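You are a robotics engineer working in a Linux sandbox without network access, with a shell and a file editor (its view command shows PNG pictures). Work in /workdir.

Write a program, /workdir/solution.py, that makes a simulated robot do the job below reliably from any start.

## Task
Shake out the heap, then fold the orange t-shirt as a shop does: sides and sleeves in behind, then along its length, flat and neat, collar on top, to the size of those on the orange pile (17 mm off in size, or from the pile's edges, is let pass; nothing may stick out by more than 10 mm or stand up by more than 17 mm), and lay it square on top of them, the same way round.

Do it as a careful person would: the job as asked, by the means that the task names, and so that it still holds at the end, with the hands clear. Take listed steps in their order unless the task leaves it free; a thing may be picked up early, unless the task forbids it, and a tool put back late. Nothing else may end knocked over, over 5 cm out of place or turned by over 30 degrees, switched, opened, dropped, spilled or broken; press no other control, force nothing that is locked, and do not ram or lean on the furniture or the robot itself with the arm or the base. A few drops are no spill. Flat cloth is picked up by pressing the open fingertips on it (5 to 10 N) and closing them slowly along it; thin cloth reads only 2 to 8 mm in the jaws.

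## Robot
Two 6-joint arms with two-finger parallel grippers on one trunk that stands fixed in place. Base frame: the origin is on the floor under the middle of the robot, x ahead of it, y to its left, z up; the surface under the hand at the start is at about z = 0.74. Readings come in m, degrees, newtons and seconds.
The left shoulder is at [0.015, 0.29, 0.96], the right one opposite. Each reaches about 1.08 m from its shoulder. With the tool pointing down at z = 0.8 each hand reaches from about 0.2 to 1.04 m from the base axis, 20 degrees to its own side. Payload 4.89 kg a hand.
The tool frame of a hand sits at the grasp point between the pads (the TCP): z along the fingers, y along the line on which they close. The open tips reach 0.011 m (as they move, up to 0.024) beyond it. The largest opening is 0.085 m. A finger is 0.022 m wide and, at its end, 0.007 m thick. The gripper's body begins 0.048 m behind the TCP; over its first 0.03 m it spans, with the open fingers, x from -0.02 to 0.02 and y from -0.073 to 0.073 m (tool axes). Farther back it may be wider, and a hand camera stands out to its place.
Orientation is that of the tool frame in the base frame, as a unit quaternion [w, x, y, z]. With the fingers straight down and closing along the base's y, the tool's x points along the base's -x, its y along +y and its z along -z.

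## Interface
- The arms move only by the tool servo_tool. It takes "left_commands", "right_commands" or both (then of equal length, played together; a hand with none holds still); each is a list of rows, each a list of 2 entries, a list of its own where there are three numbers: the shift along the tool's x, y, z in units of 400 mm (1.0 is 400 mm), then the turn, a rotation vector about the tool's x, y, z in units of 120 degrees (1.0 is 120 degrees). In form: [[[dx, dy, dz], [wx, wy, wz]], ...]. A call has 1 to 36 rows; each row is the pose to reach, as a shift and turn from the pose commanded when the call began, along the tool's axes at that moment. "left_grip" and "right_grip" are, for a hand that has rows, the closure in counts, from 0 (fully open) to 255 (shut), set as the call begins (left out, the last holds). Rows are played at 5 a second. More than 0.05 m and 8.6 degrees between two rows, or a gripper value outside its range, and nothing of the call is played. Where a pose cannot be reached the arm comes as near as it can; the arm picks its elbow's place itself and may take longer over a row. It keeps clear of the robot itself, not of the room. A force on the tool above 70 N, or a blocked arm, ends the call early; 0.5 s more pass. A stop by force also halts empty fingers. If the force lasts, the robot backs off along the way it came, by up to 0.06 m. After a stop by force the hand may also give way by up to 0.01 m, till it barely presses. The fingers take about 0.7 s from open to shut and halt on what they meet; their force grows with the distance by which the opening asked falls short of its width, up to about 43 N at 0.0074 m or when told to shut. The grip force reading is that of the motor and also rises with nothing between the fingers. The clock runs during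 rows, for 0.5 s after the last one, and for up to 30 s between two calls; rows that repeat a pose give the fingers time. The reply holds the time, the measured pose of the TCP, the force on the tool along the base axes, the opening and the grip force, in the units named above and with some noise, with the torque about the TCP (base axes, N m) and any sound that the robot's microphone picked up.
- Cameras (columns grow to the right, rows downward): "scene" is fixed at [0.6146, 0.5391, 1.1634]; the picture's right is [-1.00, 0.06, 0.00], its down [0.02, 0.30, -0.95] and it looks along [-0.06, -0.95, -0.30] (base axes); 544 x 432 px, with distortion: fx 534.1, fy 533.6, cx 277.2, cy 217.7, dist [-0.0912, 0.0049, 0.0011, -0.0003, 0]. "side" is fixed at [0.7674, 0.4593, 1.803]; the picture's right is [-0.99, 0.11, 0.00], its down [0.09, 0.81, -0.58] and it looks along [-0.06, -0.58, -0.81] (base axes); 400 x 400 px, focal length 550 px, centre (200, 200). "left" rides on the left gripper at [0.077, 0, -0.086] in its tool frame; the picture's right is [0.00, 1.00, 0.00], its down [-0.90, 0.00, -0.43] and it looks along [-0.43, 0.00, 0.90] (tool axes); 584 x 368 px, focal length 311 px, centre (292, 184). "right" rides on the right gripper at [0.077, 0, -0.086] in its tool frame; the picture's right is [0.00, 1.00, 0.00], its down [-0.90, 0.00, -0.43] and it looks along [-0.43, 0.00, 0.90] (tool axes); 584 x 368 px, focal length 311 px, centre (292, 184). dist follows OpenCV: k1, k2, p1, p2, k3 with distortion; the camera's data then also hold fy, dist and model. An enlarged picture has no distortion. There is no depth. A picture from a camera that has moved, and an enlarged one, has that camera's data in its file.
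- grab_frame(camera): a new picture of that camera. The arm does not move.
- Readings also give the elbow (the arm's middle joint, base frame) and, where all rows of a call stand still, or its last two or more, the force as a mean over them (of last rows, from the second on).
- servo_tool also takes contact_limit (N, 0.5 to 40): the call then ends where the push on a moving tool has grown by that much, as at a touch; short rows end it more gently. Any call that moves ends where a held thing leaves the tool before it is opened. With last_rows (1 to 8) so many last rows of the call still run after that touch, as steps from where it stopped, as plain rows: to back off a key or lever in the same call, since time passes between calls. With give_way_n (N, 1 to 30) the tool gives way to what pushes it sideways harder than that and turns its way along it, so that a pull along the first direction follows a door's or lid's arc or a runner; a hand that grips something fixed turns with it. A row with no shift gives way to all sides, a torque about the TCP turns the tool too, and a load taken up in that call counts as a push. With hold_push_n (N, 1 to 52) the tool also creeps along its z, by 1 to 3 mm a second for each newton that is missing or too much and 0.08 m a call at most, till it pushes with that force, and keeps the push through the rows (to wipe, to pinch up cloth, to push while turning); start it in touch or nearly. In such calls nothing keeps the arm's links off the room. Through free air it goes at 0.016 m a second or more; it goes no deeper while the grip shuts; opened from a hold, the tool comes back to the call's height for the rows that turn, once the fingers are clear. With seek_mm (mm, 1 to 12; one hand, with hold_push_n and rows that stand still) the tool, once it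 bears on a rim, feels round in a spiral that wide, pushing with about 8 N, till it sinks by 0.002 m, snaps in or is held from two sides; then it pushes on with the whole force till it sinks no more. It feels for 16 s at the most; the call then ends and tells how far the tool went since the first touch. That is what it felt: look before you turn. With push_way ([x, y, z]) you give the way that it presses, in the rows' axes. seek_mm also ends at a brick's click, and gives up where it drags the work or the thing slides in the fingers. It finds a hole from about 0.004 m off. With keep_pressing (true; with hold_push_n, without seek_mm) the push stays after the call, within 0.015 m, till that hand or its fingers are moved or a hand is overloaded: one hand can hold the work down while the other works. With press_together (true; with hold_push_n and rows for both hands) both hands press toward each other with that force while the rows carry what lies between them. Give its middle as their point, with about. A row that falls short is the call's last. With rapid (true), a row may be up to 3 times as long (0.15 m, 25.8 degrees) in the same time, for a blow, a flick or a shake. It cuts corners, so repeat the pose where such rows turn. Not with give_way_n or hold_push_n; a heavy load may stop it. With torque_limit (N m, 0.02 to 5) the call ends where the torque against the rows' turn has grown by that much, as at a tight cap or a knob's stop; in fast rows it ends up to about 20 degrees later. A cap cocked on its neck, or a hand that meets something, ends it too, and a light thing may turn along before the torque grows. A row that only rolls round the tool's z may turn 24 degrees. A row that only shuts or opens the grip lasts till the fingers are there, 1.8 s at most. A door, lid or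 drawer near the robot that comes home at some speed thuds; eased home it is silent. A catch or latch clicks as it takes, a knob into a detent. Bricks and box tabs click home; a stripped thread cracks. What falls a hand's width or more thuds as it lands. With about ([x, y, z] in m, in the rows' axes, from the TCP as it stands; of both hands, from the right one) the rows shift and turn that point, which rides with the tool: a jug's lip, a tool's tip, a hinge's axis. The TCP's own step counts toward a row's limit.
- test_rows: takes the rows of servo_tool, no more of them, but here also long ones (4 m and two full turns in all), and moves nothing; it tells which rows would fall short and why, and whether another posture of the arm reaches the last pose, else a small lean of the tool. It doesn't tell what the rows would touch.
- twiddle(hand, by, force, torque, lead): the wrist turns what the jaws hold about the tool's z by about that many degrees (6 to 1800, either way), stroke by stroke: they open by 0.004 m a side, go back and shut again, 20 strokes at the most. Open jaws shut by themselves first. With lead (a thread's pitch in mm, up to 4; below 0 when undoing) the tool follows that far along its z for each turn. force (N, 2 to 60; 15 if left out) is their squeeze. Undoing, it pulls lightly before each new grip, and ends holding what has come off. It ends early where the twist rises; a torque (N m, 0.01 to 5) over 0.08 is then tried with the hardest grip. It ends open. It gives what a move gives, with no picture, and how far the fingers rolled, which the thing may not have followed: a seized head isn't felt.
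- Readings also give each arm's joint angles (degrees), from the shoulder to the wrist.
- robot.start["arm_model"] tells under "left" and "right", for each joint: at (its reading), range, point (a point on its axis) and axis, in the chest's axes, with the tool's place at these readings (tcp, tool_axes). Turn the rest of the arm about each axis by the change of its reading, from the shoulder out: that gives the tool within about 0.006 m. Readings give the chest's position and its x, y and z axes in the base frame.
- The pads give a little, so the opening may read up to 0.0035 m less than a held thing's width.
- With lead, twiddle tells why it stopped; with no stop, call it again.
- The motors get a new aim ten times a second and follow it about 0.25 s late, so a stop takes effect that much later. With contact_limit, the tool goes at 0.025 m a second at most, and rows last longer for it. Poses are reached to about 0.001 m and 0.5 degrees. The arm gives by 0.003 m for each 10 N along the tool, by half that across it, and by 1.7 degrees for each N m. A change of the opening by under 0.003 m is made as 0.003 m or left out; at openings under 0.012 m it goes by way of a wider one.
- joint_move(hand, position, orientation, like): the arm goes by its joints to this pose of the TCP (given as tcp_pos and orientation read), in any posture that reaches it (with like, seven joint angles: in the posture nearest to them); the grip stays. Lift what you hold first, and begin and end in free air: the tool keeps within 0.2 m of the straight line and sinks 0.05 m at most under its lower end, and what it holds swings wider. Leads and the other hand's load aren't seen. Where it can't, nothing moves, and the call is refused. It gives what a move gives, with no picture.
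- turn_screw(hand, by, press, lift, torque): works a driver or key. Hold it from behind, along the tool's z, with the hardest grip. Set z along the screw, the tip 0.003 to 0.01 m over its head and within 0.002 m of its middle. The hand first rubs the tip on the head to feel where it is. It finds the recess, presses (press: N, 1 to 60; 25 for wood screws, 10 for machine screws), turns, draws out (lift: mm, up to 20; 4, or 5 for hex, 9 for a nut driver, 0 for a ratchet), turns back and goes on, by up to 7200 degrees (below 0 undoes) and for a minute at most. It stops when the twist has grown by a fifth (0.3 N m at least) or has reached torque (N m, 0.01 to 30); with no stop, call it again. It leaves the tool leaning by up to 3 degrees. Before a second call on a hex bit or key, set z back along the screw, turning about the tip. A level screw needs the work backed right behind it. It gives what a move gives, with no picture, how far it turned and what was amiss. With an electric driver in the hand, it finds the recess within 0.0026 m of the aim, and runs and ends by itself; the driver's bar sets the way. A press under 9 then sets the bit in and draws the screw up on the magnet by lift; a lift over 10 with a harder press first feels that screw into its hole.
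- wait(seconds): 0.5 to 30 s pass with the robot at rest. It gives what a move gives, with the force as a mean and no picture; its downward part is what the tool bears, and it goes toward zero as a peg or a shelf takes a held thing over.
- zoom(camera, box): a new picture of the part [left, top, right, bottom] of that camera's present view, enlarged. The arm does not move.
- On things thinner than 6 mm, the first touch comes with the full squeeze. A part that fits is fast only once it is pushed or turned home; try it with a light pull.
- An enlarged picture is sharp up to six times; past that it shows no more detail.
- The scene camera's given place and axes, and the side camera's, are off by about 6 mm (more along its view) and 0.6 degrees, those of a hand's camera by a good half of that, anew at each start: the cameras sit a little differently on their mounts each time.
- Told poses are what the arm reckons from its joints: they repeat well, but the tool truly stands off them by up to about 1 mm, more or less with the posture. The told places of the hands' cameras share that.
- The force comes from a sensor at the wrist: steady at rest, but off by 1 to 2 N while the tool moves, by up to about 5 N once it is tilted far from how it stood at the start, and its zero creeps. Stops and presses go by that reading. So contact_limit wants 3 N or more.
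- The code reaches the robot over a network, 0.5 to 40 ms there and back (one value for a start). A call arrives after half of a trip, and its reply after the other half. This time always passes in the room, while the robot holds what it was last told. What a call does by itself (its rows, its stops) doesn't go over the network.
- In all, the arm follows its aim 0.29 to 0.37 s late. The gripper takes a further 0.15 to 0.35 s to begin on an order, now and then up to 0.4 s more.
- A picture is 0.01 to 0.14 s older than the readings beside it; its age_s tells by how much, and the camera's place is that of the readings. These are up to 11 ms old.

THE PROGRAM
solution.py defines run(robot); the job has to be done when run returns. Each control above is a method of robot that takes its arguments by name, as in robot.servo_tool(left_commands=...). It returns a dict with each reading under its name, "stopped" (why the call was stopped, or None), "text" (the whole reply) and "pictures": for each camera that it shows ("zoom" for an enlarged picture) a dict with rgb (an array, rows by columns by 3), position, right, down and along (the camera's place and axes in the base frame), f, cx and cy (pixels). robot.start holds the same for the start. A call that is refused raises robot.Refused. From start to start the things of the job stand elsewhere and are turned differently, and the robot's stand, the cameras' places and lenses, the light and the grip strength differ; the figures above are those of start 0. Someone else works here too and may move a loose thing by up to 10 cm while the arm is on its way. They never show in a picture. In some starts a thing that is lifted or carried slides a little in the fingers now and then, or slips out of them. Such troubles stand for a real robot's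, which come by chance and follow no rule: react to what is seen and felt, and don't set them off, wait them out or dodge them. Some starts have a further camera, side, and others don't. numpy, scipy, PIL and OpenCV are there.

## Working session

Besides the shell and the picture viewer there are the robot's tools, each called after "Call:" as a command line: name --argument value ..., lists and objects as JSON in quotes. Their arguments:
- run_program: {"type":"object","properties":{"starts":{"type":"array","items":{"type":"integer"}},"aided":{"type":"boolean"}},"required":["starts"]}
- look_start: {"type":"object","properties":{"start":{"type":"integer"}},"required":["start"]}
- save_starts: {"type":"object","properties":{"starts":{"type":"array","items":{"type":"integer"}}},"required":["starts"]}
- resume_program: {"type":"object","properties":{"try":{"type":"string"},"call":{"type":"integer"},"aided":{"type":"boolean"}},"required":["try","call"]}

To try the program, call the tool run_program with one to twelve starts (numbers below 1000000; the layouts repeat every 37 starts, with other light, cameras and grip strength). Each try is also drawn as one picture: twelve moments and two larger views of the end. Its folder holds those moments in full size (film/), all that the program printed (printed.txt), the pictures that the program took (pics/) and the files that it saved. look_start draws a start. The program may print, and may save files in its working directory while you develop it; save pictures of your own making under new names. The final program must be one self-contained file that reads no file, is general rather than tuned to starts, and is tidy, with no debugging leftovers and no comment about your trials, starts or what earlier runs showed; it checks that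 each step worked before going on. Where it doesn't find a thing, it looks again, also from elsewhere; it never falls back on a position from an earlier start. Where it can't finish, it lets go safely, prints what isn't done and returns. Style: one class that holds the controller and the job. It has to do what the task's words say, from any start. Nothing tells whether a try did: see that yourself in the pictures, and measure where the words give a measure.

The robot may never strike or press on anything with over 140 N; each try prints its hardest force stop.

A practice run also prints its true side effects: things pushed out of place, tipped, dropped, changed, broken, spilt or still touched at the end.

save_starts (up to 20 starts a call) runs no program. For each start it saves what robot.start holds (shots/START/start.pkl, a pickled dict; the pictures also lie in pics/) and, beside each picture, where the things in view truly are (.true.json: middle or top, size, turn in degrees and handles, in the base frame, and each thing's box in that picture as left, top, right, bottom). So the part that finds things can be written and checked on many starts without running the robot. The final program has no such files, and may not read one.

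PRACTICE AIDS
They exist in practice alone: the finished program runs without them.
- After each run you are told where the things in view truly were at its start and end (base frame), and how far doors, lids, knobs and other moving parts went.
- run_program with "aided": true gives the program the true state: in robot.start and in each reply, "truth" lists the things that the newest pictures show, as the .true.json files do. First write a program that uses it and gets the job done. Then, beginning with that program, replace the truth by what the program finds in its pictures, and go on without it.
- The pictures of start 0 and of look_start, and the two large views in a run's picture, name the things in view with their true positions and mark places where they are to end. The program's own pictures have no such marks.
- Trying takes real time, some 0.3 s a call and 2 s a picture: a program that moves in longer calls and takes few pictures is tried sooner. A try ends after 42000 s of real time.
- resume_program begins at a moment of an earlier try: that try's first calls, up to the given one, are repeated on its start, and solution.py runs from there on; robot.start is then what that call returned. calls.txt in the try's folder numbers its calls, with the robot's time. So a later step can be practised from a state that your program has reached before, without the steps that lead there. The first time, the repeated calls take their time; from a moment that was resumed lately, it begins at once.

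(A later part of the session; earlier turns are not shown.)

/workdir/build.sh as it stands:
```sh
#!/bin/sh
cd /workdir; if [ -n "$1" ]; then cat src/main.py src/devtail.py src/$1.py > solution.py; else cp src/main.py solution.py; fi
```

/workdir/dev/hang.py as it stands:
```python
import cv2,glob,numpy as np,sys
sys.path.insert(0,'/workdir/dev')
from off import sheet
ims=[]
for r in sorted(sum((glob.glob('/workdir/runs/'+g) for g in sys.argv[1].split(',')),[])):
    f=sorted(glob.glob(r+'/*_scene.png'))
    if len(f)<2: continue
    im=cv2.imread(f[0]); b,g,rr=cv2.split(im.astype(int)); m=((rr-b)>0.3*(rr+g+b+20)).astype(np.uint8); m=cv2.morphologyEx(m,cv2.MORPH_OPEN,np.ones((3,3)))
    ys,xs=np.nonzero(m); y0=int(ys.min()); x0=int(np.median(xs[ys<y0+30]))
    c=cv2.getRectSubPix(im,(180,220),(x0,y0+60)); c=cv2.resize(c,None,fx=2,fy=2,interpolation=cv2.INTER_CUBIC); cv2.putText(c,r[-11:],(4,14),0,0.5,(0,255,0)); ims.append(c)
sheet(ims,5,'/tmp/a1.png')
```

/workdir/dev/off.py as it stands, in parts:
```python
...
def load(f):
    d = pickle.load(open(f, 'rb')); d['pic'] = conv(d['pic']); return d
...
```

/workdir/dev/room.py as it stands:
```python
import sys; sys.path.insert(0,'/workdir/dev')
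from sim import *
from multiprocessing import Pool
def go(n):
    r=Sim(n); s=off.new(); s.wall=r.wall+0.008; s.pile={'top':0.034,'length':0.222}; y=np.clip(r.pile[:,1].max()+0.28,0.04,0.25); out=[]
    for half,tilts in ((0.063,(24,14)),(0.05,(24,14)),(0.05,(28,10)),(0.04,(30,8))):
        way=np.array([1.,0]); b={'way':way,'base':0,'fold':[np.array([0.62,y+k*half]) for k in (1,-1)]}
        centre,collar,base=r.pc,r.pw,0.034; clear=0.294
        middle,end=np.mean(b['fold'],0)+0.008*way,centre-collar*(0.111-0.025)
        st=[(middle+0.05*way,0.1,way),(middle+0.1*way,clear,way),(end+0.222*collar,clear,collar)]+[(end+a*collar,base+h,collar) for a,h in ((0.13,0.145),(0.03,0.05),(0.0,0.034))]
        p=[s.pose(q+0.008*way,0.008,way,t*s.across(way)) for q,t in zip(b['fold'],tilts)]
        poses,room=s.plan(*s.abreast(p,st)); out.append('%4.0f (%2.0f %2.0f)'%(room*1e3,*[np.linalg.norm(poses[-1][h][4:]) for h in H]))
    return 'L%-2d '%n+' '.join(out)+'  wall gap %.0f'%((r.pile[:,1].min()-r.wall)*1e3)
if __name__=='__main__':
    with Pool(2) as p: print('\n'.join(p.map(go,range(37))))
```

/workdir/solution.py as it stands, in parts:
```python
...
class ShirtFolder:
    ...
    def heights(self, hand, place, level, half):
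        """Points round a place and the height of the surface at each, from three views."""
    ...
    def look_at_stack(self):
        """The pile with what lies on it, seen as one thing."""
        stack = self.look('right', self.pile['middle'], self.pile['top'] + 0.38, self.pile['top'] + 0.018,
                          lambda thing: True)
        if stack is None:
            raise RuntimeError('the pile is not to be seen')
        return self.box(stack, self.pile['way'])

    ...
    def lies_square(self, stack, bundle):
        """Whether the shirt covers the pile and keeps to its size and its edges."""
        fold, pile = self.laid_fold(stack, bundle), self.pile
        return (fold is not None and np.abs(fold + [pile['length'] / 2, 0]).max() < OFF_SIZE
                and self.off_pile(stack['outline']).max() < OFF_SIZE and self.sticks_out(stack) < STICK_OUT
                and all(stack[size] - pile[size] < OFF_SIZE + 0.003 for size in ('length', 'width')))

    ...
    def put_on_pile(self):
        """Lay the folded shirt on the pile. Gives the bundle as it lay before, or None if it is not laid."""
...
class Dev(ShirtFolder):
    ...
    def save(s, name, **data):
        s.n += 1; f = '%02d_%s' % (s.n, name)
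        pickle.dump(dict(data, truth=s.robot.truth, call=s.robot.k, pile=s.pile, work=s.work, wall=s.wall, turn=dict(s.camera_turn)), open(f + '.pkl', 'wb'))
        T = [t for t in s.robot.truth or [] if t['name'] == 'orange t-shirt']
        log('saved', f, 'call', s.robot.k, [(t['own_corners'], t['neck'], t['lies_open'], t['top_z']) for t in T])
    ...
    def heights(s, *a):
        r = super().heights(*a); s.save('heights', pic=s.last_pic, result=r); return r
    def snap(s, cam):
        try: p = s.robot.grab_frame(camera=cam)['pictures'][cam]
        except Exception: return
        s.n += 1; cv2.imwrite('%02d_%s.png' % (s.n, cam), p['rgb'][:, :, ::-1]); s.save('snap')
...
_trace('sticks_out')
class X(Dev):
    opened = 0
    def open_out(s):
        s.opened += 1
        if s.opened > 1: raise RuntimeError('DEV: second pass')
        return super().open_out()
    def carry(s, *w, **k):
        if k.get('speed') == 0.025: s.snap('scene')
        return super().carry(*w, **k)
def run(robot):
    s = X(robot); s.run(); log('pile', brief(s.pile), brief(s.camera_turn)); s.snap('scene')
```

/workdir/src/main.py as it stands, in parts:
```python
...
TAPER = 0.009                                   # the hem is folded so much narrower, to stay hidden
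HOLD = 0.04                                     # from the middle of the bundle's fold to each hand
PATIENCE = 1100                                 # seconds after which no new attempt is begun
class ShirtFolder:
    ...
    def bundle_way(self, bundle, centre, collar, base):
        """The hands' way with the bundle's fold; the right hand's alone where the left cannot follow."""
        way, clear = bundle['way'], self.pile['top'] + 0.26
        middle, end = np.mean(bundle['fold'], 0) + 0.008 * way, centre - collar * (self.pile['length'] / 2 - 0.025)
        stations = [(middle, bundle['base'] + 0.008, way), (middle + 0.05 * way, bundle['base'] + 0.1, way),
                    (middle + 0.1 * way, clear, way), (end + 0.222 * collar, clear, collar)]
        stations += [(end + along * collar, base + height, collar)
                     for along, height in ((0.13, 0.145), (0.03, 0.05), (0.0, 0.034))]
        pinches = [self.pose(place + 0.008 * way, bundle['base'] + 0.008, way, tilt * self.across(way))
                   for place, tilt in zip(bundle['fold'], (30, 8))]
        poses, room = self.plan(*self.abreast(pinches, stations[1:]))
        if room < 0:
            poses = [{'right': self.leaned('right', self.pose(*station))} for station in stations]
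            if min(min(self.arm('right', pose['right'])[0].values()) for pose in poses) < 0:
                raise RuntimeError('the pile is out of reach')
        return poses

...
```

View /tmp/a.png

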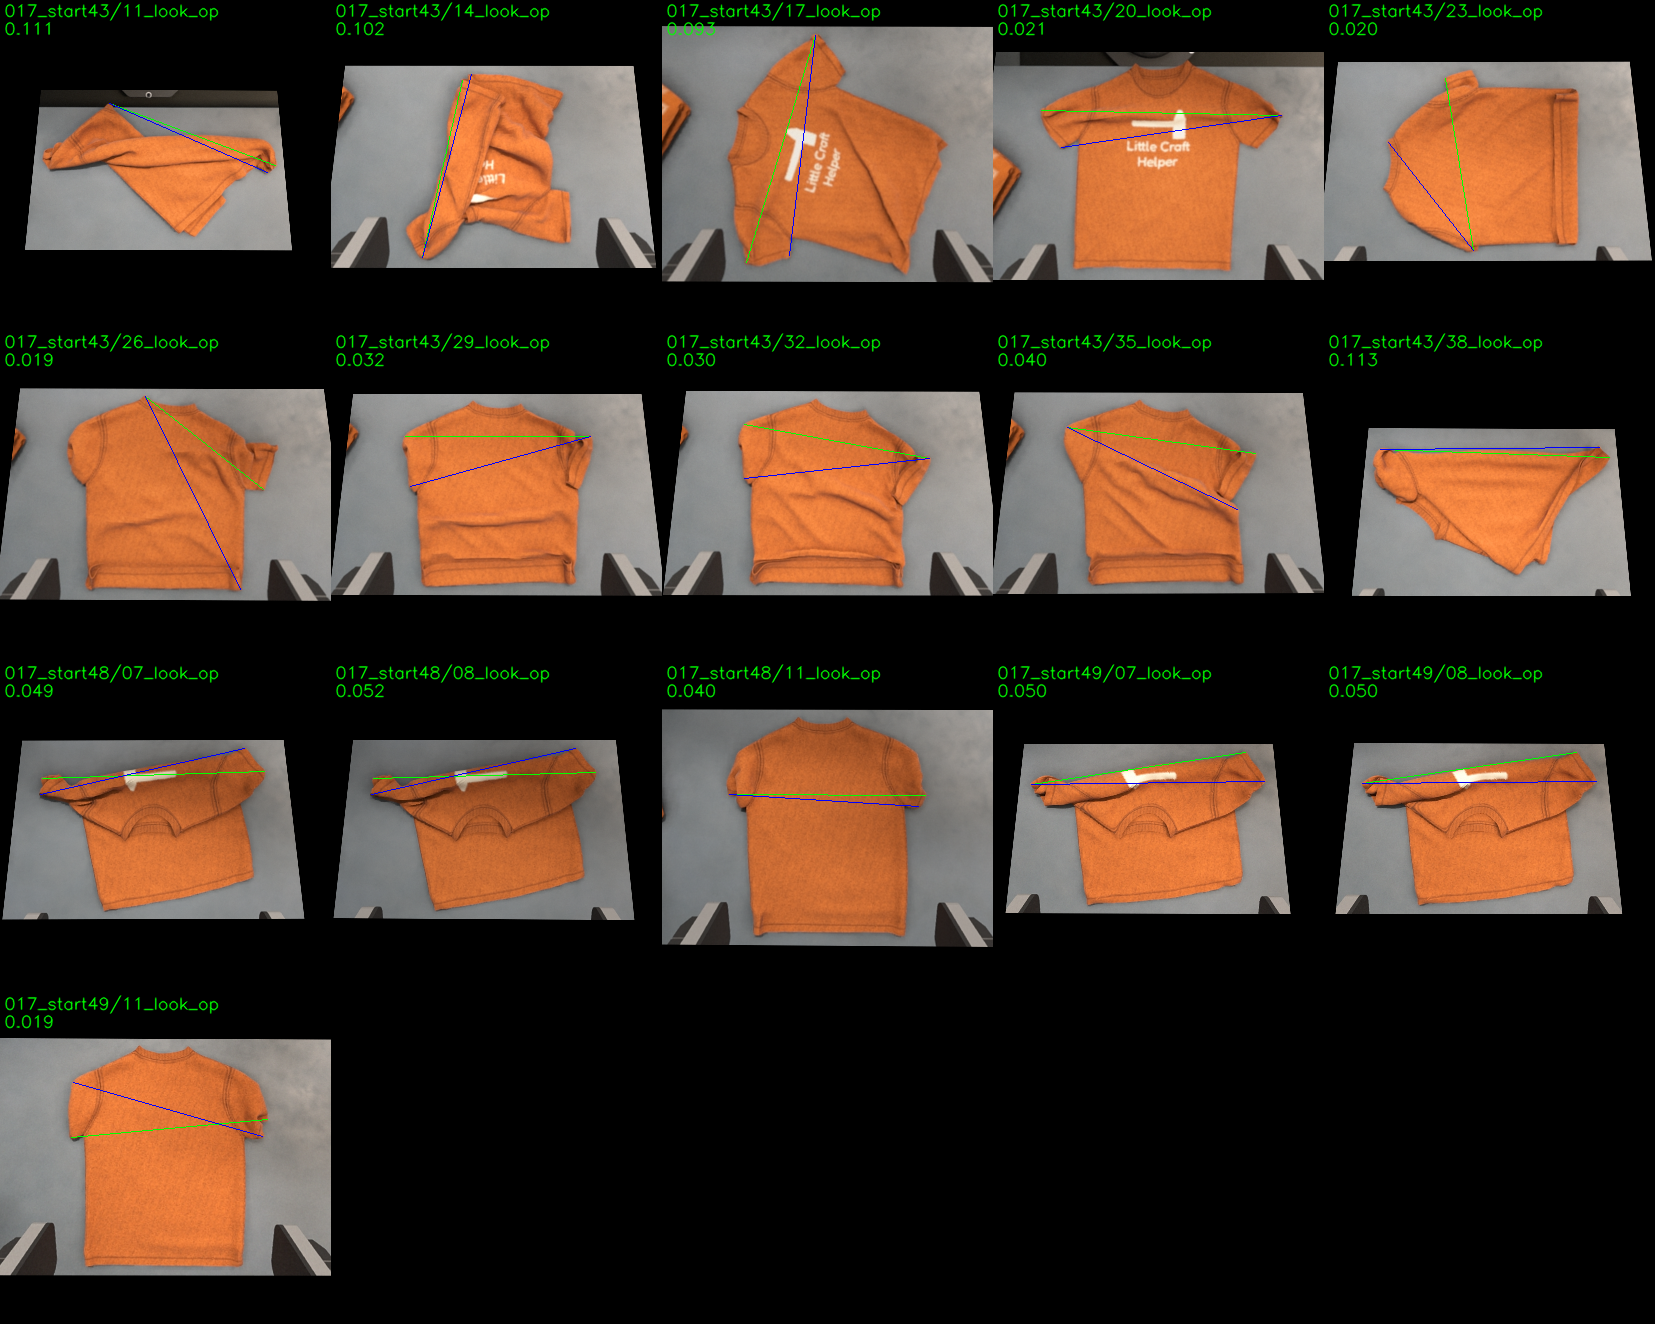

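```bash
cd /workdir && python3 - <<'E'
import pickle, numpy as np
d=pickle.load(open('runs/017_start48/20_look_lookatbundle.pkl','rb'))
P={k:v for k,v in d['pile'].items() if k in('middle','top','area')}
def r(v): return 'np.array(%s)'%np.round(v,6).tolist() if isinstance(v,np.ndarray) else repr(None if v is None else float(v))
open('src/x7.py','w').write('''
class X(Dev):
    def carry(s, *w, **k):
        if k.get('speed') == 0.025: s.snap('scene')
        return super().carry(*w, **k)
    def job(s):
        s.pile = {%s}
        s.work, s.wall, s.shirt_place, s.shaken = %s, %s, %s, True
        s.camera_turn = {%s}
        s.pile.update(length=%r, width=%r)
        s.pile.update(centre=%s, way=%s)
        bundle = s.put_on_pile()
        stack = s.look_at_stack(); s.save('look_finish', pic=s.last_pic, thing=stack); s.lies_square(stack, bundle)
def run(robot):
    s = X(robot); s.job(); s.snap('scene')
'''%(', '.join('%r: %s'%(k,r(v)) for k,v in P.items()), r(d['work']), r(d['wall']), r(d['thing']['middle']), ', '.join('%r: %s'%(k,r(v)) for k,v in d['turn'].items()), float(d['pile']['length']), float(d['pile']['width']), r(d['pile']['centre']), r(d['pile']['way'])))
E
cat src/x7.py; ./build.sh x7; python3 -c "import ast;ast.parse(open('solution.py').read())"; sed -n 104,112p runs/017_start48/calls.txt
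```

```text
class X(Dev):
    def carry(s, *w, **k):
        if k.get('speed') == 0.025: s.snap('scene')
        return super().carry(*w, **k)
    def job(s):
        s.pile = {'area': 0.03726791992198919, 'middle': np.array([0.49375, -0.400078]), 'top': 0.033}
        s.work, s.wall, s.shirt_place, s.shaken = np.array([0.59, 0.04]), -0.5817851317536941, np.array([0.724322, 0.036077]), True
        s.camera_turn = {'left': np.array([-0.001875, 0.011958, -0.000535]), 'right': np.array([0.000806, 0.006025, -0.000618])}
        s.pile.update(length=0.22129577731672517, width=0.18419135653204444)
        s.pile.update(centre=np.array([0.494872, -0.399319]), way=np.array([0.985165, 0.17161]))
        bundle = s.put_on_pile()
        stack = s.look_at_stack(); s.save('look_finish', pic=s.last_pic, thing=stack); s.lies_square(stack, bundle)
def run(robot):
    s = X(robot); s.job(); s.snap('scene')
104 152.7 s servo_tool
105 154.3 s servo_tool
106 157.8 s servo_tool
107 157.9 s grab_frame
108 158.1 s zoom
109 161.3 s servo_tool
110 161.3 s grab_frame
111 162.7 s servo_tool
112 162.7 s grab_frame
```

Call:
resume_program --try "017_start48" --call 108 --aided true

```text
start 48: the program ran to its end; ended at 194 s after 27 calls; force stops 0; side effects: none; picture: runs/018_start48/film.png
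truly, at the start (base frame, m): orange t-shirt middle [0.761, -0.115, 0.772], its own corners (two of the hem, then the upper outer ends) [[0.683, -0.129, 0.741], [0.754, -0.112, 0.741], [0.822, -0.207, 0.741], [0.697, -0.046, 0.741]], the middle of its top edge [0.847, -0.127, 0.745], 21% lying open; folded orange t-shirt middle [0.494, -0.4, 0.771], turned -80.0 degrees; folded orange t-shirt middle [0.505, -0.388, 0.75], turned -83.0 degrees
truly, at the end (base frame, m): orange t-shirt middle [0.479, -0.401, 0.797], its own corners (two of the hem, then the upper outer ends) [[0.578, -0.372, 0.795], [0.579, -0.404, 0.788], [0.497, -0.393, 0.8], [0.488, -0.354, 0.793]], the middle of its top edge [0.574, -0.37, 0.801], 24% lying open; folded orange t-shirt middle [0.494, -0.4, 0.771], turned -80.0 degrees; folded orange t-shirt middle [0.505, -0.388, 0.75], turned -83.0 degrees
```

```bash
cd /workdir; ls runs/018_start48; grep -E '^= |#' runs/018_start48/log.txt | cut -c1-260; python3 dev/ends4.py '017_start48,018_*'; python3 dev/hang.py '017_start48,018_*'; python3 -c "
import cv2,numpy as np
a=cv2.imread('/tmp/a.png');b=cv2.imread('/tmp/a1.png');b=cv2.resize(b,(b.shape[1]*a.shape[0]//b.shape[0],a.shape[0]));cv2.imwrite('/tmp/b.png',np.hstack([a,b]))"
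```

```text
01_look_lookatbundle.pkl
02_look_putonpile.pkl
03_hover.pkl
04_hover.pkl
05_scene.png
06_snap.pkl
07_look_job.pkl
08_look_finish.pkl
09_scene.png
10_snap.pkl
calls.txt
film
film.png
log.txt
pics
printed.txt
solution.py
#1 [t_on_pile>look_at_bundle>look_at_shirt>look>look>view>travel] t=159.2 real=3 l [0.713, 0.036, 1.06] o0.0853 F[0.4, 0.3, -0.5] r [0.47, -0.33, 1.065] o0.0853 F[-0.1, 0.0, -0.2] 
= box {'area': 0.031, 'middle': [0.7251, 0.036], 'height': 0.015, 'print area': 0.0046, 'emblem': [0.707, 0.0312], 'emblem area': 0.0026, 'centre': [0.7254, 0.0364], 'way': [0.9997, 0.0226], 'length': 0.205, 'width': 0.1637, 'body width': 0.1603, 'jut': 0.0014
= look_at_bundle {'area': 0.031, 'middle': [0.7251, 0.036], 'height': 0.015, 'print area': 0.0046, 'emblem': [0.707, 0.0312], 'emblem area': 0.0026, 'centre': [0.7254, 0.0364], 'way': [0.9997, 0.0226], 'length': 0.205, 'width': 0.1637, 'body width': 0.1603, 'j
#4 [put_on_pile>measure_pile>look>look>view>travel] t=162.5 real=12 l [0.47, 0.38, 1.065] o0.0853 F[0.3, 0.4, -0.3] r [0.489, -0.406, 1.033] o0.0853 F[-0.3, 0.6, -0.1] 
#6 [put_on_pile>measure_pile>look>look>view>travel] t=164.0 real=17 l [0.47, 0.38, 1.065] o0.0853 F[0.4, 0.1, -0.2] r [0.481, -0.404, 1.083] o0.0853 F[0.2, 0.6, 0.2] 
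= box {'area': 0.0373, 'middle': [0.4937, -0.4], 'height': 0.025, 'print area': 0.0035, 'emblem': [0.4705, -0.4166], 'emblem area': 0.0032, 'centre': [0.4948, -0.3993], 'way': [0.9851, 0.1718], 'length': 0.2213, 'width': 0.1842, 'body width': 0.1817, 'jut': 0.
= box {'area': 0.0373, 'middle': [0.4937, -0.4], 'height': 0.025, 'print area': 0.0035, 'emblem': [0.4705, -0.4166], 'emblem area': 0.0032, 'centre': [0.4948, -0.3993], 'way': [0.9851, 0.1718], 'length': 0.2213, 'width': 0.1842, 'body width': 0.1817, 'jut': 0.
= plan 0.0295
#9 [put_on_pile>move_bundle>pinch>travel] t=168.2 real=29 l [0.637, 0.085, 0.88] o0.0500 F[0.0, -0.2, 0.7] r [0.634, -0.002, 0.883] o0.0500 F[-0.1, 0.4, 0.3] 
#12 [put_on_pile>move_bundle>pinch] t=169.5 real=34 l [0.638, 0.085, 0.82] o0.0500 F[0.1, -0.7, 0.7] r [0.634, -0.002, 0.823] o0.0500 F[0.2, 0.1, 0.3] 
#13 [put_on_pile>move_bundle>pinch] t=170.3 real=47 l [0.638, 0.086, 0.784] o0.0500 F[0.2, -0.7, 0.6] r [0.634, -0.003, 0.786] o0.0500 F[0.4, 0.3, -0.3] 
#14 [put_on_pile>move_bundle>pinch] t=171.6 real=80 l [0.639, 0.084, 0.77] o0.0508 F[0.6, 1.7, 9.0] r [0.635, -0.003, 0.768] o0.0508 F[0.7, 1.0, 6.5] 
#15 [put_on_pile>move_bundle>pinch] t=173.9 real=164 l [0.639, 0.084, 0.773] o0.0084 F[0.7, -0.5, 9.5] r [0.635, -0.002, 0.772] o0.0080 F[0.7, -0.9, 8.4] 
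= pinch True
#16 [put_on_pile>move_bundle>carry>carry] t=179.8 real=306 l [0.624, -0.326, 1.048] o0.0076 F[0.3, -0.9, 0.6] r [0.64, -0.411, 1.054] o0.0071 F[0.4, 0.7, -0.6] 
#18 [put_on_pile>move_bundle>carry>carry] t=183.5 real=394 l [0.404, -0.364, 0.829] o0.0076 F[0.7, -0.3, 0.7] r [0.417, -0.448, 0.832] o0.0071 F[0.4, 0.4, 0.1] 
#19 [put_on_pile>move_bundle] t=184.9 real=433 l [0.404, -0.365, 0.82] o0.0076 F[-0.3, -0.9, 2.6] r [0.417, -0.448, 0.821] o0.0071 F[0.1, 0.3, 0.8] STOP stopped in row 1 (left hand): the force on the tool changed by as much as was asked; the commanded pose now
#20 [put_on_pile>move_bundle>let_go] t=186.2 real=461 l [0.403, -0.365, 0.82] o0.0256 F[-0.1, -0.8, 1.2] r [0.417, -0.448, 0.821] o0.0265 F[0.3, 0.1, -0.2] 
#21 [put_on_pile>move_bundle>let_go] t=187.9 real=487 l [0.404, -0.35, 0.926] o0.0496 F[0.1, -0.6, 0.1] r [0.417, -0.442, 0.93] o0.0504 F[0.6, 0.4, -0.6] 
= move_bundle True
#22 [look_at_stack>look>look>view>travel] t=192.6 real=495 l [0.469, 0.379, 1.069] o0.0853 F[0.2, -0.5, 0.0] r [0.489, -0.405, 1.054] o0.0853 F[-0.3, 0.2, 0.0] 
#24 [look_at_stack>look>look>view>travel] t=194.0 real=499 l [0.47, 0.38, 1.065] o0.0853 F[0.5, -0.3, 0.1] r [0.475, -0.402, 1.103] o0.0853 F[0.3, 0.7, -0.4] 
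= box {'area': 0.0353, 'middle': [0.4902, -0.4003], 'height': 0.051, 'print area': 0.0034, 'emblem': [0.4637, -0.4111], 'emblem area': 0.0028, 'centre': [0.49, -0.3996], 'way': [0.9856, 0.1692], 'length': 0.2106, 'width': 0.1906, 'body width': 0.1783, 'jut': 0
= lies_square True
017_start48 w [169 178 189 197 205] | -107 104  -102 103 box 211 205 turn 1.2 jut 4 top [37]
018_start48 w [166 172 181 189 189] | -109 101  -94 95 box 211 191 turn -0.3 jut 3 top [41]
```

View /tmp/b.png

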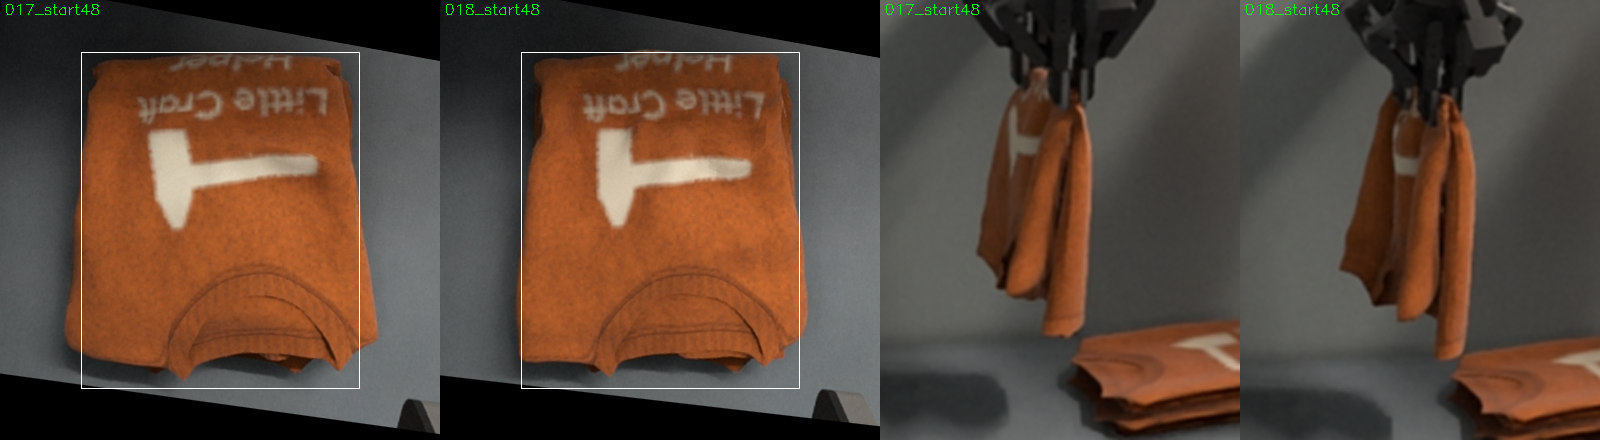

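```bash
cd /workdir && sed -i 's/for half,tilts in .*:/for half,tilts in ((0.04,(30,8)),(0.04,(26,6)),(0.033,(30,6)),(0.033,(32,4))):/' dev/room.py && time OMP_NUM_THREADS=1 python3 dev/room.py; cat dev/hm.py
```

```text
L0    29 (30 12)   20 (26 12)   20 (30 10)   24 (32 10)  wall gap 84
L1    39 (30  8)   35 (26  6)   30 (30  6)   32 (32  4)  wall gap 170
L2    38 (30  8)   34 (26  6)   29 (30  6)   31 (32  4)  wall gap 221
L3    39 (30  8)   35 (26  6)   30 (30  6)   32 (32  4)  wall gap 215
L4    39 (30  8)   35 (26  6)   30 (30  6)   32 (32  4)  wall gap 115
L5    23 (30  8)   20 (26  6)   23 (30  6)   20 (32  4)  wall gap 64
L6    25 (30  8)   22 (26  6)   20 (30  6)   21 (32  4)  wall gap 105
L7    38 (30  8)   32 (26  6)   29 (30  6)   32 (32  4)  wall gap 134
L8   -47 (62  8)  -47 (62 13)  -54 (62 10)  -54 (62 10)  wall gap 49
L9    20 (30 14)   17 (27 13)   14 (30 12)   18 (32 12)  wall gap 61
L10   12 (30 18)   20 (28 15)   20 (34 13)   20 (34 13)  wall gap 80
L11   29 (30 12)   20 (26 12)   20 (30 10)   24 (32 10)  wall gap 86
L12   38 (30  8)   34 (26  6)   29 (30  6)   32 (32  4)  wall gap 130
L13   32 (30  8)   32 (26  6)   -2 (30  6)   -2 (32  4)  wall gap 119
L14   19 (30 14)   15 (26 14)   16 (30 12)   19 (32 12)  wall gap 51
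L15   24 (30 12)   15 (26 12)   16 (30 10)   19 (32 10)  wall gap 96
L16   14 (30 18)   20 (30 16)   19 (33 13)   19 (34 14)  wall gap 47
L17   38 (30  8)   34 (26  6)   29 (30  6)   31 (32  4)  wall gap 194
L18   39 (30  8)   35 (26  6)   30 (30  6)   32 (32  4)  wall gap 228
L19   17 (32 17)   20 (31 16)   20 (37 14)   20 (35 14)  wall gap 65
L20   35 (30  8)   27 (26  6)   26 (30  6)   30 (32  4)  wall gap 125
L21   36 (30  8)   32 (26  6)   27 (30  6)   30 (32  4)  wall gap 202
L22   38 (30  8)   34 (26  6)   29 (30  6)   32 (32  4)  wall gap 86
L23   39 (30  8)   35 (26  6)   30 (30  6)   32 (32  4)  wall gap 203
L24   39 (30  8)   35 (26  6)   30 (30  6)   32 (32  4)  wall gap 140
L25   28 (30 12)   20 (26 12)   19 (30 10)   23 (32 10)  wall gap 94
L26   16 (36  8)   15 (34  6)   24 (38  6)   30 (38  4)  wall gap 100
L27   39 (30  8)   35 (26  6)   30 (30  6)   32 (32  4)  wall gap 194
L28   24 (30  8)   15 (26  6)   16 (30  6)   20 (32  4)  wall gap 102
L29   21 (36 16)   20 (39 15)   21 (39 14)   20 (37 15)  wall gap 48
L30   20 (36 16)   20 (32 16)   20 (38 14)   21 (38 15)  wall gap 60
L31   30 (30  8)   22 (26  6)   17 (30  6)   21 (32  4)  wall gap 139
L32   14 (30 16)   19 (32 18)   20 (35 15)   15 (32 14)  wall gap 45
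L33   38 (30  8)   34 (26  6)   29 (30  6)   32 (32  4)  wall gap 150
L34   15 (30  8)   17 (27  4)   14 (30  6)   26 (32  4)  wall gap 119
L35   39 (30  8)   35 (26  6)   30 (30  6)   32 (32  4)  wall gap 193
L36   38 (30  8)   34 (26  6)   29 (30  6)   32 (32  4)  wall gap 117
import sys; sys.path.insert(0,'/workdir/dev')
from off import *
import os
from scipy.ndimage import median_filter
ims=[]
for r in sorted(sum((glob.glob('/workdir/runs/'+g) for g in sys.argv[1].split(',')),[])):
    for f in sorted(glob.glob(r+'/*heights.pkl')):
        d=load(f); p,z=d['result']; P=d['pile']
        if len(z)<100 or 'way' not in P: continue
        own=S.own(P,p); inner=(np.abs(own)<[.098,.06]).all(-1); rise=median_filter(z,11)-P['top']; q=np.percentile(rise[inner],[50,95,99])*1e3
        T=[round((t['top_z']-.782)*1e3) for t in tr(d)]
        im=cv2.applyColorMap(np.clip((rise+0.0)*255/0.06,0,255).astype(np.uint8),cv2.COLORMAP_JET); im[~inner]=im[~inner]*0.6
        im=cv2.resize(im,(230,230),interpolation=0); cv2.putText(im,os.path.basename(r)[2:].replace('start','')+' '+os.path.basename(f)[:2],(3,14),0,0.5,(255,255,255)); cv2.putText(im,'%.0f %.0f %.0f true %s'%(*q,T),(3,224),0,0.5,(255,255,255)); ims.append(im)
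sheet(ims,8)
real	0m22.212s
user	0m40.079s
sys	0m0.453s
```

```bash
cd /workdir && python3 - <<'E'
s=open('src/x7.py').read()
s=s.replace("s.lies_square(stack, bundle)\n","s.lies_square(stack, bundle); s.heights('right', s.pile['centre'], s.pile['top'] + 0.02, 0.12)\n")
open('src/x7.py','w').write(s)
E
./build.sh x7 && sed -i 's/^HOLD = 0.04 /HOLD = 0.032/; s/(30, 8))/(32, 4))/' solution.py && grep -n -E '^HOLD|\(32, 4\)' solution.py
```

```text
30:HOLD = 0.032                                    # from the middle of the bundle's fold to each hand
969:                   for place, tilt in zip(bundle['fold'], (32, 4))]
```

Call:
resume_program --try "017_start48" --call 108 --aided true

```text
start 48: the program ran to its end; ended at 201 s after 36 calls; force stops 0; side effects: none; picture: runs/019_start48/film.png
truly, at the start (base frame, m): orange t-shirt middle [0.761, -0.115, 0.772], its own corners (two of the hem, then the upper outer ends) [[0.683, -0.129, 0.741], [0.754, -0.112, 0.741], [0.822, -0.207, 0.741], [0.697, -0.046, 0.741]], the middle of its top edge [0.847, -0.127, 0.745], 21% lying open; folded orange t-shirt middle [0.494, -0.4, 0.771], turned -80.0 degrees; folded orange t-shirt middle [0.505, -0.388, 0.75], turned -83.0 degrees
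truly, at the end (base frame, m): orange t-shirt middle [0.479, -0.402, 0.796], its own corners (two of the hem, then the upper outer ends) [[0.585, -0.383, 0.792], [0.572, -0.4, 0.792], [0.493, -0.395, 0.805], [0.495, -0.343, 0.796]], the middle of its top edge [0.573, -0.371, 0.799], 25% lying open; folded orange t-shirt middle [0.494, -0.4, 0.771], turned -80.0 degrees; folded orange t-shirt middle [0.505, -0.388, 0.75], turned -83.0 degrees
```

```bash
cd /workdir; cat > dev/cmp.sh <<'E'
#!/bin/sh
cd /workdir; python3 dev/hm.py "$1"; cp /tmp/a.png /tmp/a2.png; python3 dev/ends4.py "$1"; python3 dev/hang.py "$1"; python3 -c "
import cv2,numpy as np
I=[cv2.imread('/tmp/'+n+'.png') for n in('a','a1','a2')];w=max(i.shape[1] for i in I)
cv2.imwrite('/tmp/b.png',np.vstack([np.pad(i,((0,0),(0,w-i.shape[1]),(0,0))) for i in I]))"
E
chmod +x dev/cmp.sh; dev/cmp.sh '017_start48,018_*,019_*'
```

```text
017_start48 w [169 178 189 197 205] | -107 104  -102 103 box 211 205 turn 1.2 jut 4 top [37]
018_start48 w [166 172 181 189 189] | -109 101  -94 95 box 211 191 turn -0.3 jut 3 top [41]
019_start48 w [165 173 181 188 183] | -113 99  -94 93 box 212 188 turn -1.1 jut 2 top [43]
```

View /tmp/b.png

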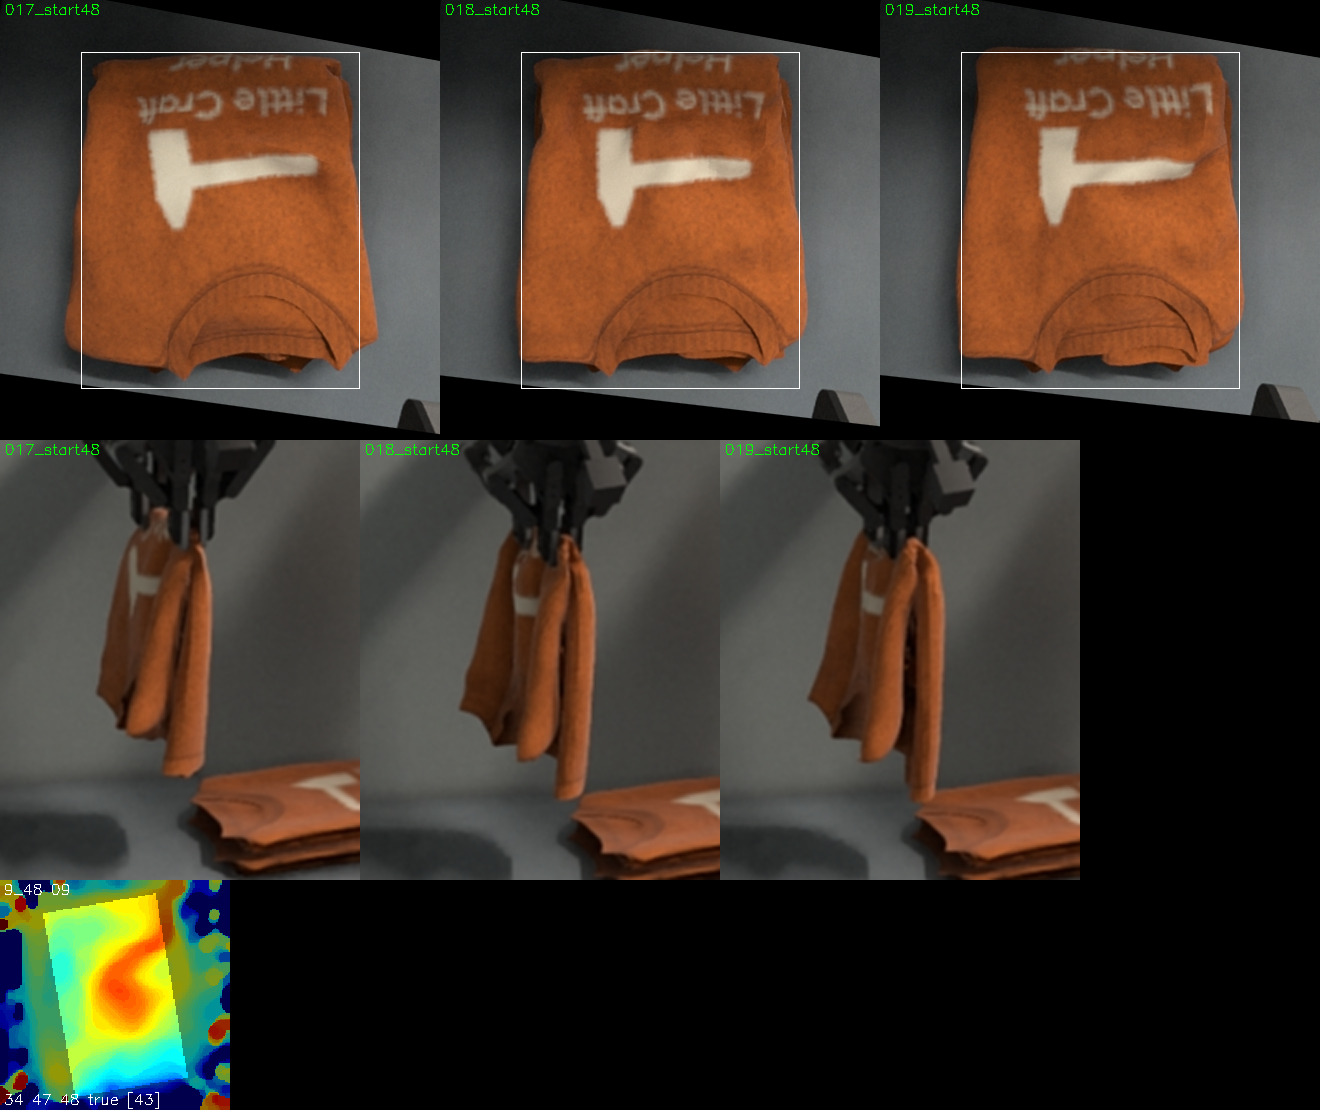

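```bash
cd /workdir && ./build.sh x7 && sed -i 's/^HOLD = 0.04 /HOLD = 0.049/; s/(30, 8))/(27, 10))/' solution.py && grep -n -E '^HOLD|\(27, 10\)' solution.py
```

```text
30:HOLD = 0.049                                    # from the middle of the bundle's fold to each hand
969:                   for place, tilt in zip(bundle['fold'], (27, 10))]
```

Call:
resume_program --try "017_start48" --call 108 --aided true

```text
start 48: the program ran to its end; ended at 200 s after 36 calls; force stops 0; side effects: none; picture: runs/020_start48/film.png
truly, at the start (base frame, m): orange t-shirt middle [0.761, -0.115, 0.772], its own corners (two of the hem, then the upper outer ends) [[0.683, -0.129, 0.741], [0.754, -0.112, 0.741], [0.822, -0.207, 0.741], [0.697, -0.046, 0.741]], the middle of its top edge [0.847, -0.127, 0.745], 21% lying open; folded orange t-shirt middle [0.494, -0.4, 0.771], turned -80.0 degrees; folded orange t-shirt middle [0.505, -0.388, 0.75], turned -83.0 degrees
truly, at the end (base frame, m): orange t-shirt middle [0.481, -0.401, 0.796], its own corners (two of the hem, then the upper outer ends) [[0.581, -0.36, 0.793], [0.566, -0.4, 0.799], [0.516, -0.401, 0.789], [0.495, -0.352, 0.791]], the middle of its top edge [0.575, -0.372, 0.797], 25% lying open; folded orange t-shirt middle [0.494, -0.4, 0.771], turned -80.0 degrees; folded orange t-shirt middle [0.505, -0.388, 0.75], turned -83.0 degrees
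```

```bash
cd /workdir; dev/cmp.sh '017_start48,018_*,019_*,020_*'
```

```text
017_start48 w [169 178 189 197 205] | -107 104  -102 103 box 211 205 turn 1.2 jut 4 top [37]
018_start48 w [166 172 181 189 189] | -109 101  -94 95 box 211 191 turn -0.3 jut 3 top [41]
019_start48 w [165 173 181 188 183] | -113 99  -94 93 box 212 188 turn -1.1 jut 2 top [43]
020_start48 w [165 173 182 190 195] | -110 103  -95 100 box 213 196 turn 0.5 jut 4 top [39]
```

View /tmp/b.png

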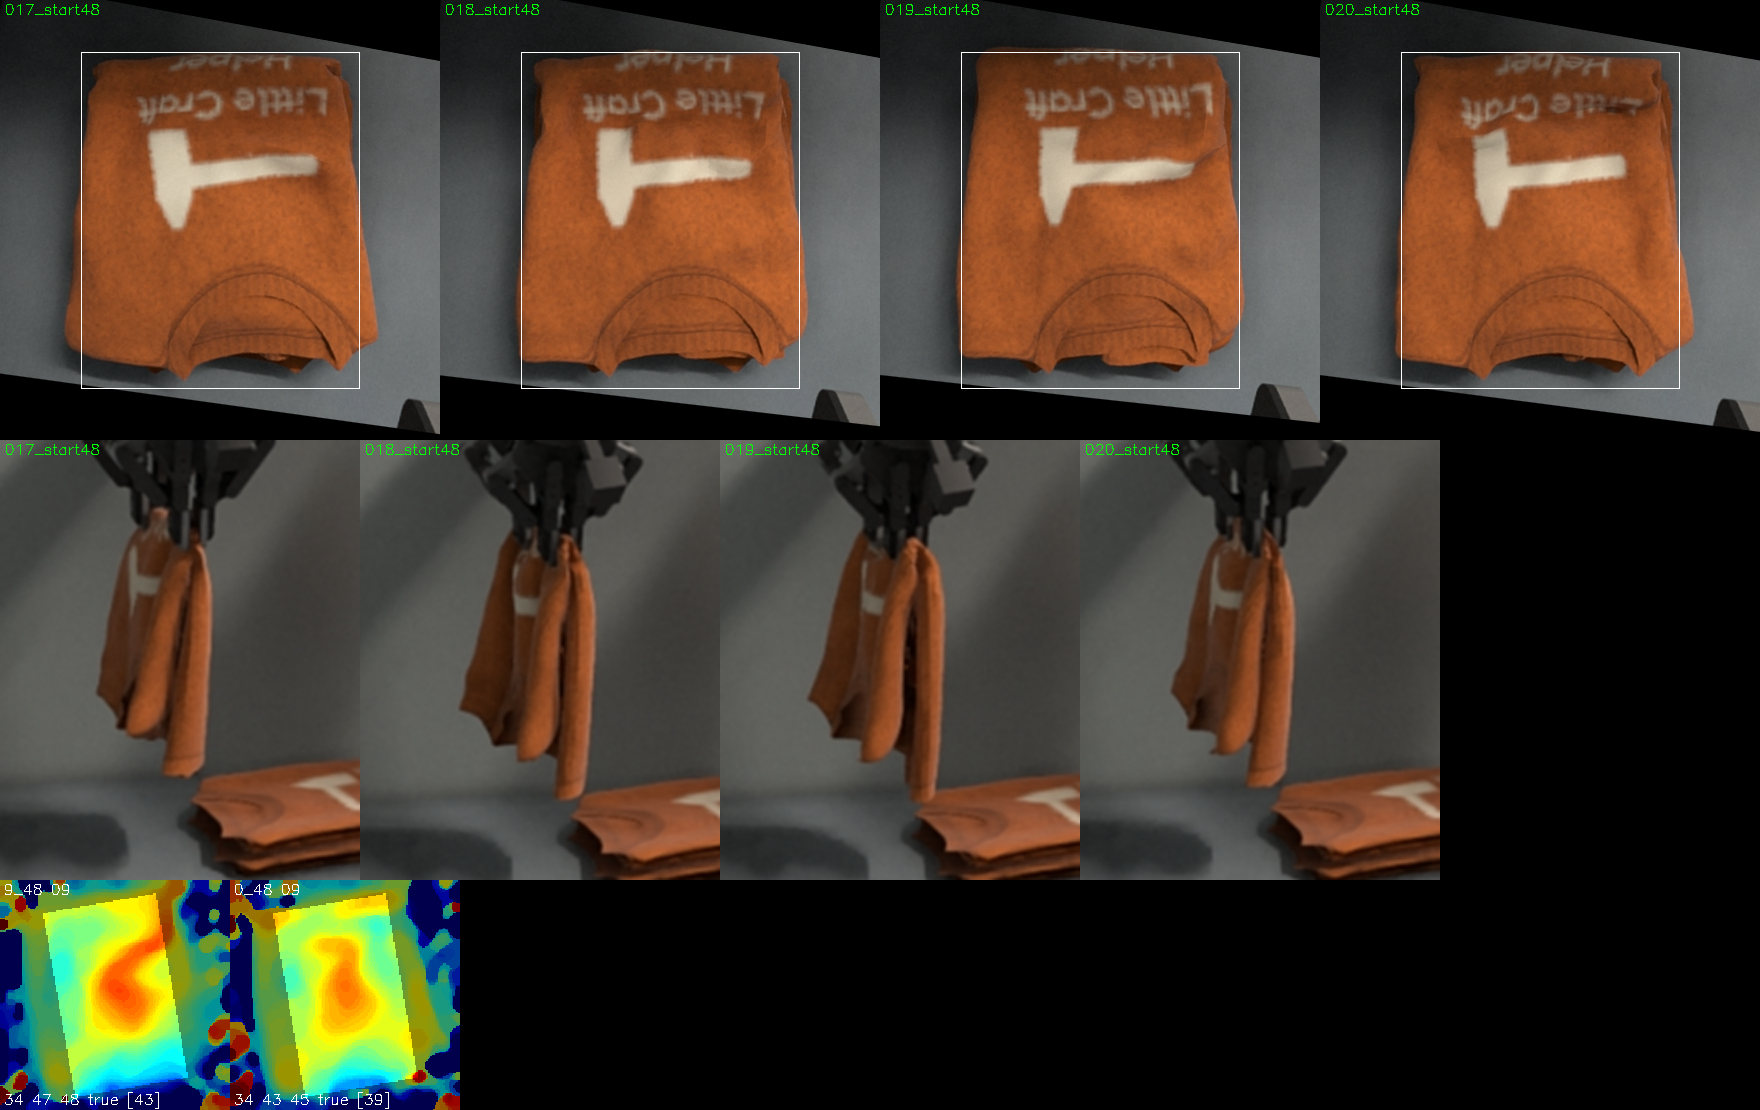

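```bash
cd /workdir; python3 dev/hm.py '015_*,017_*'
```

```text
(no output)
```

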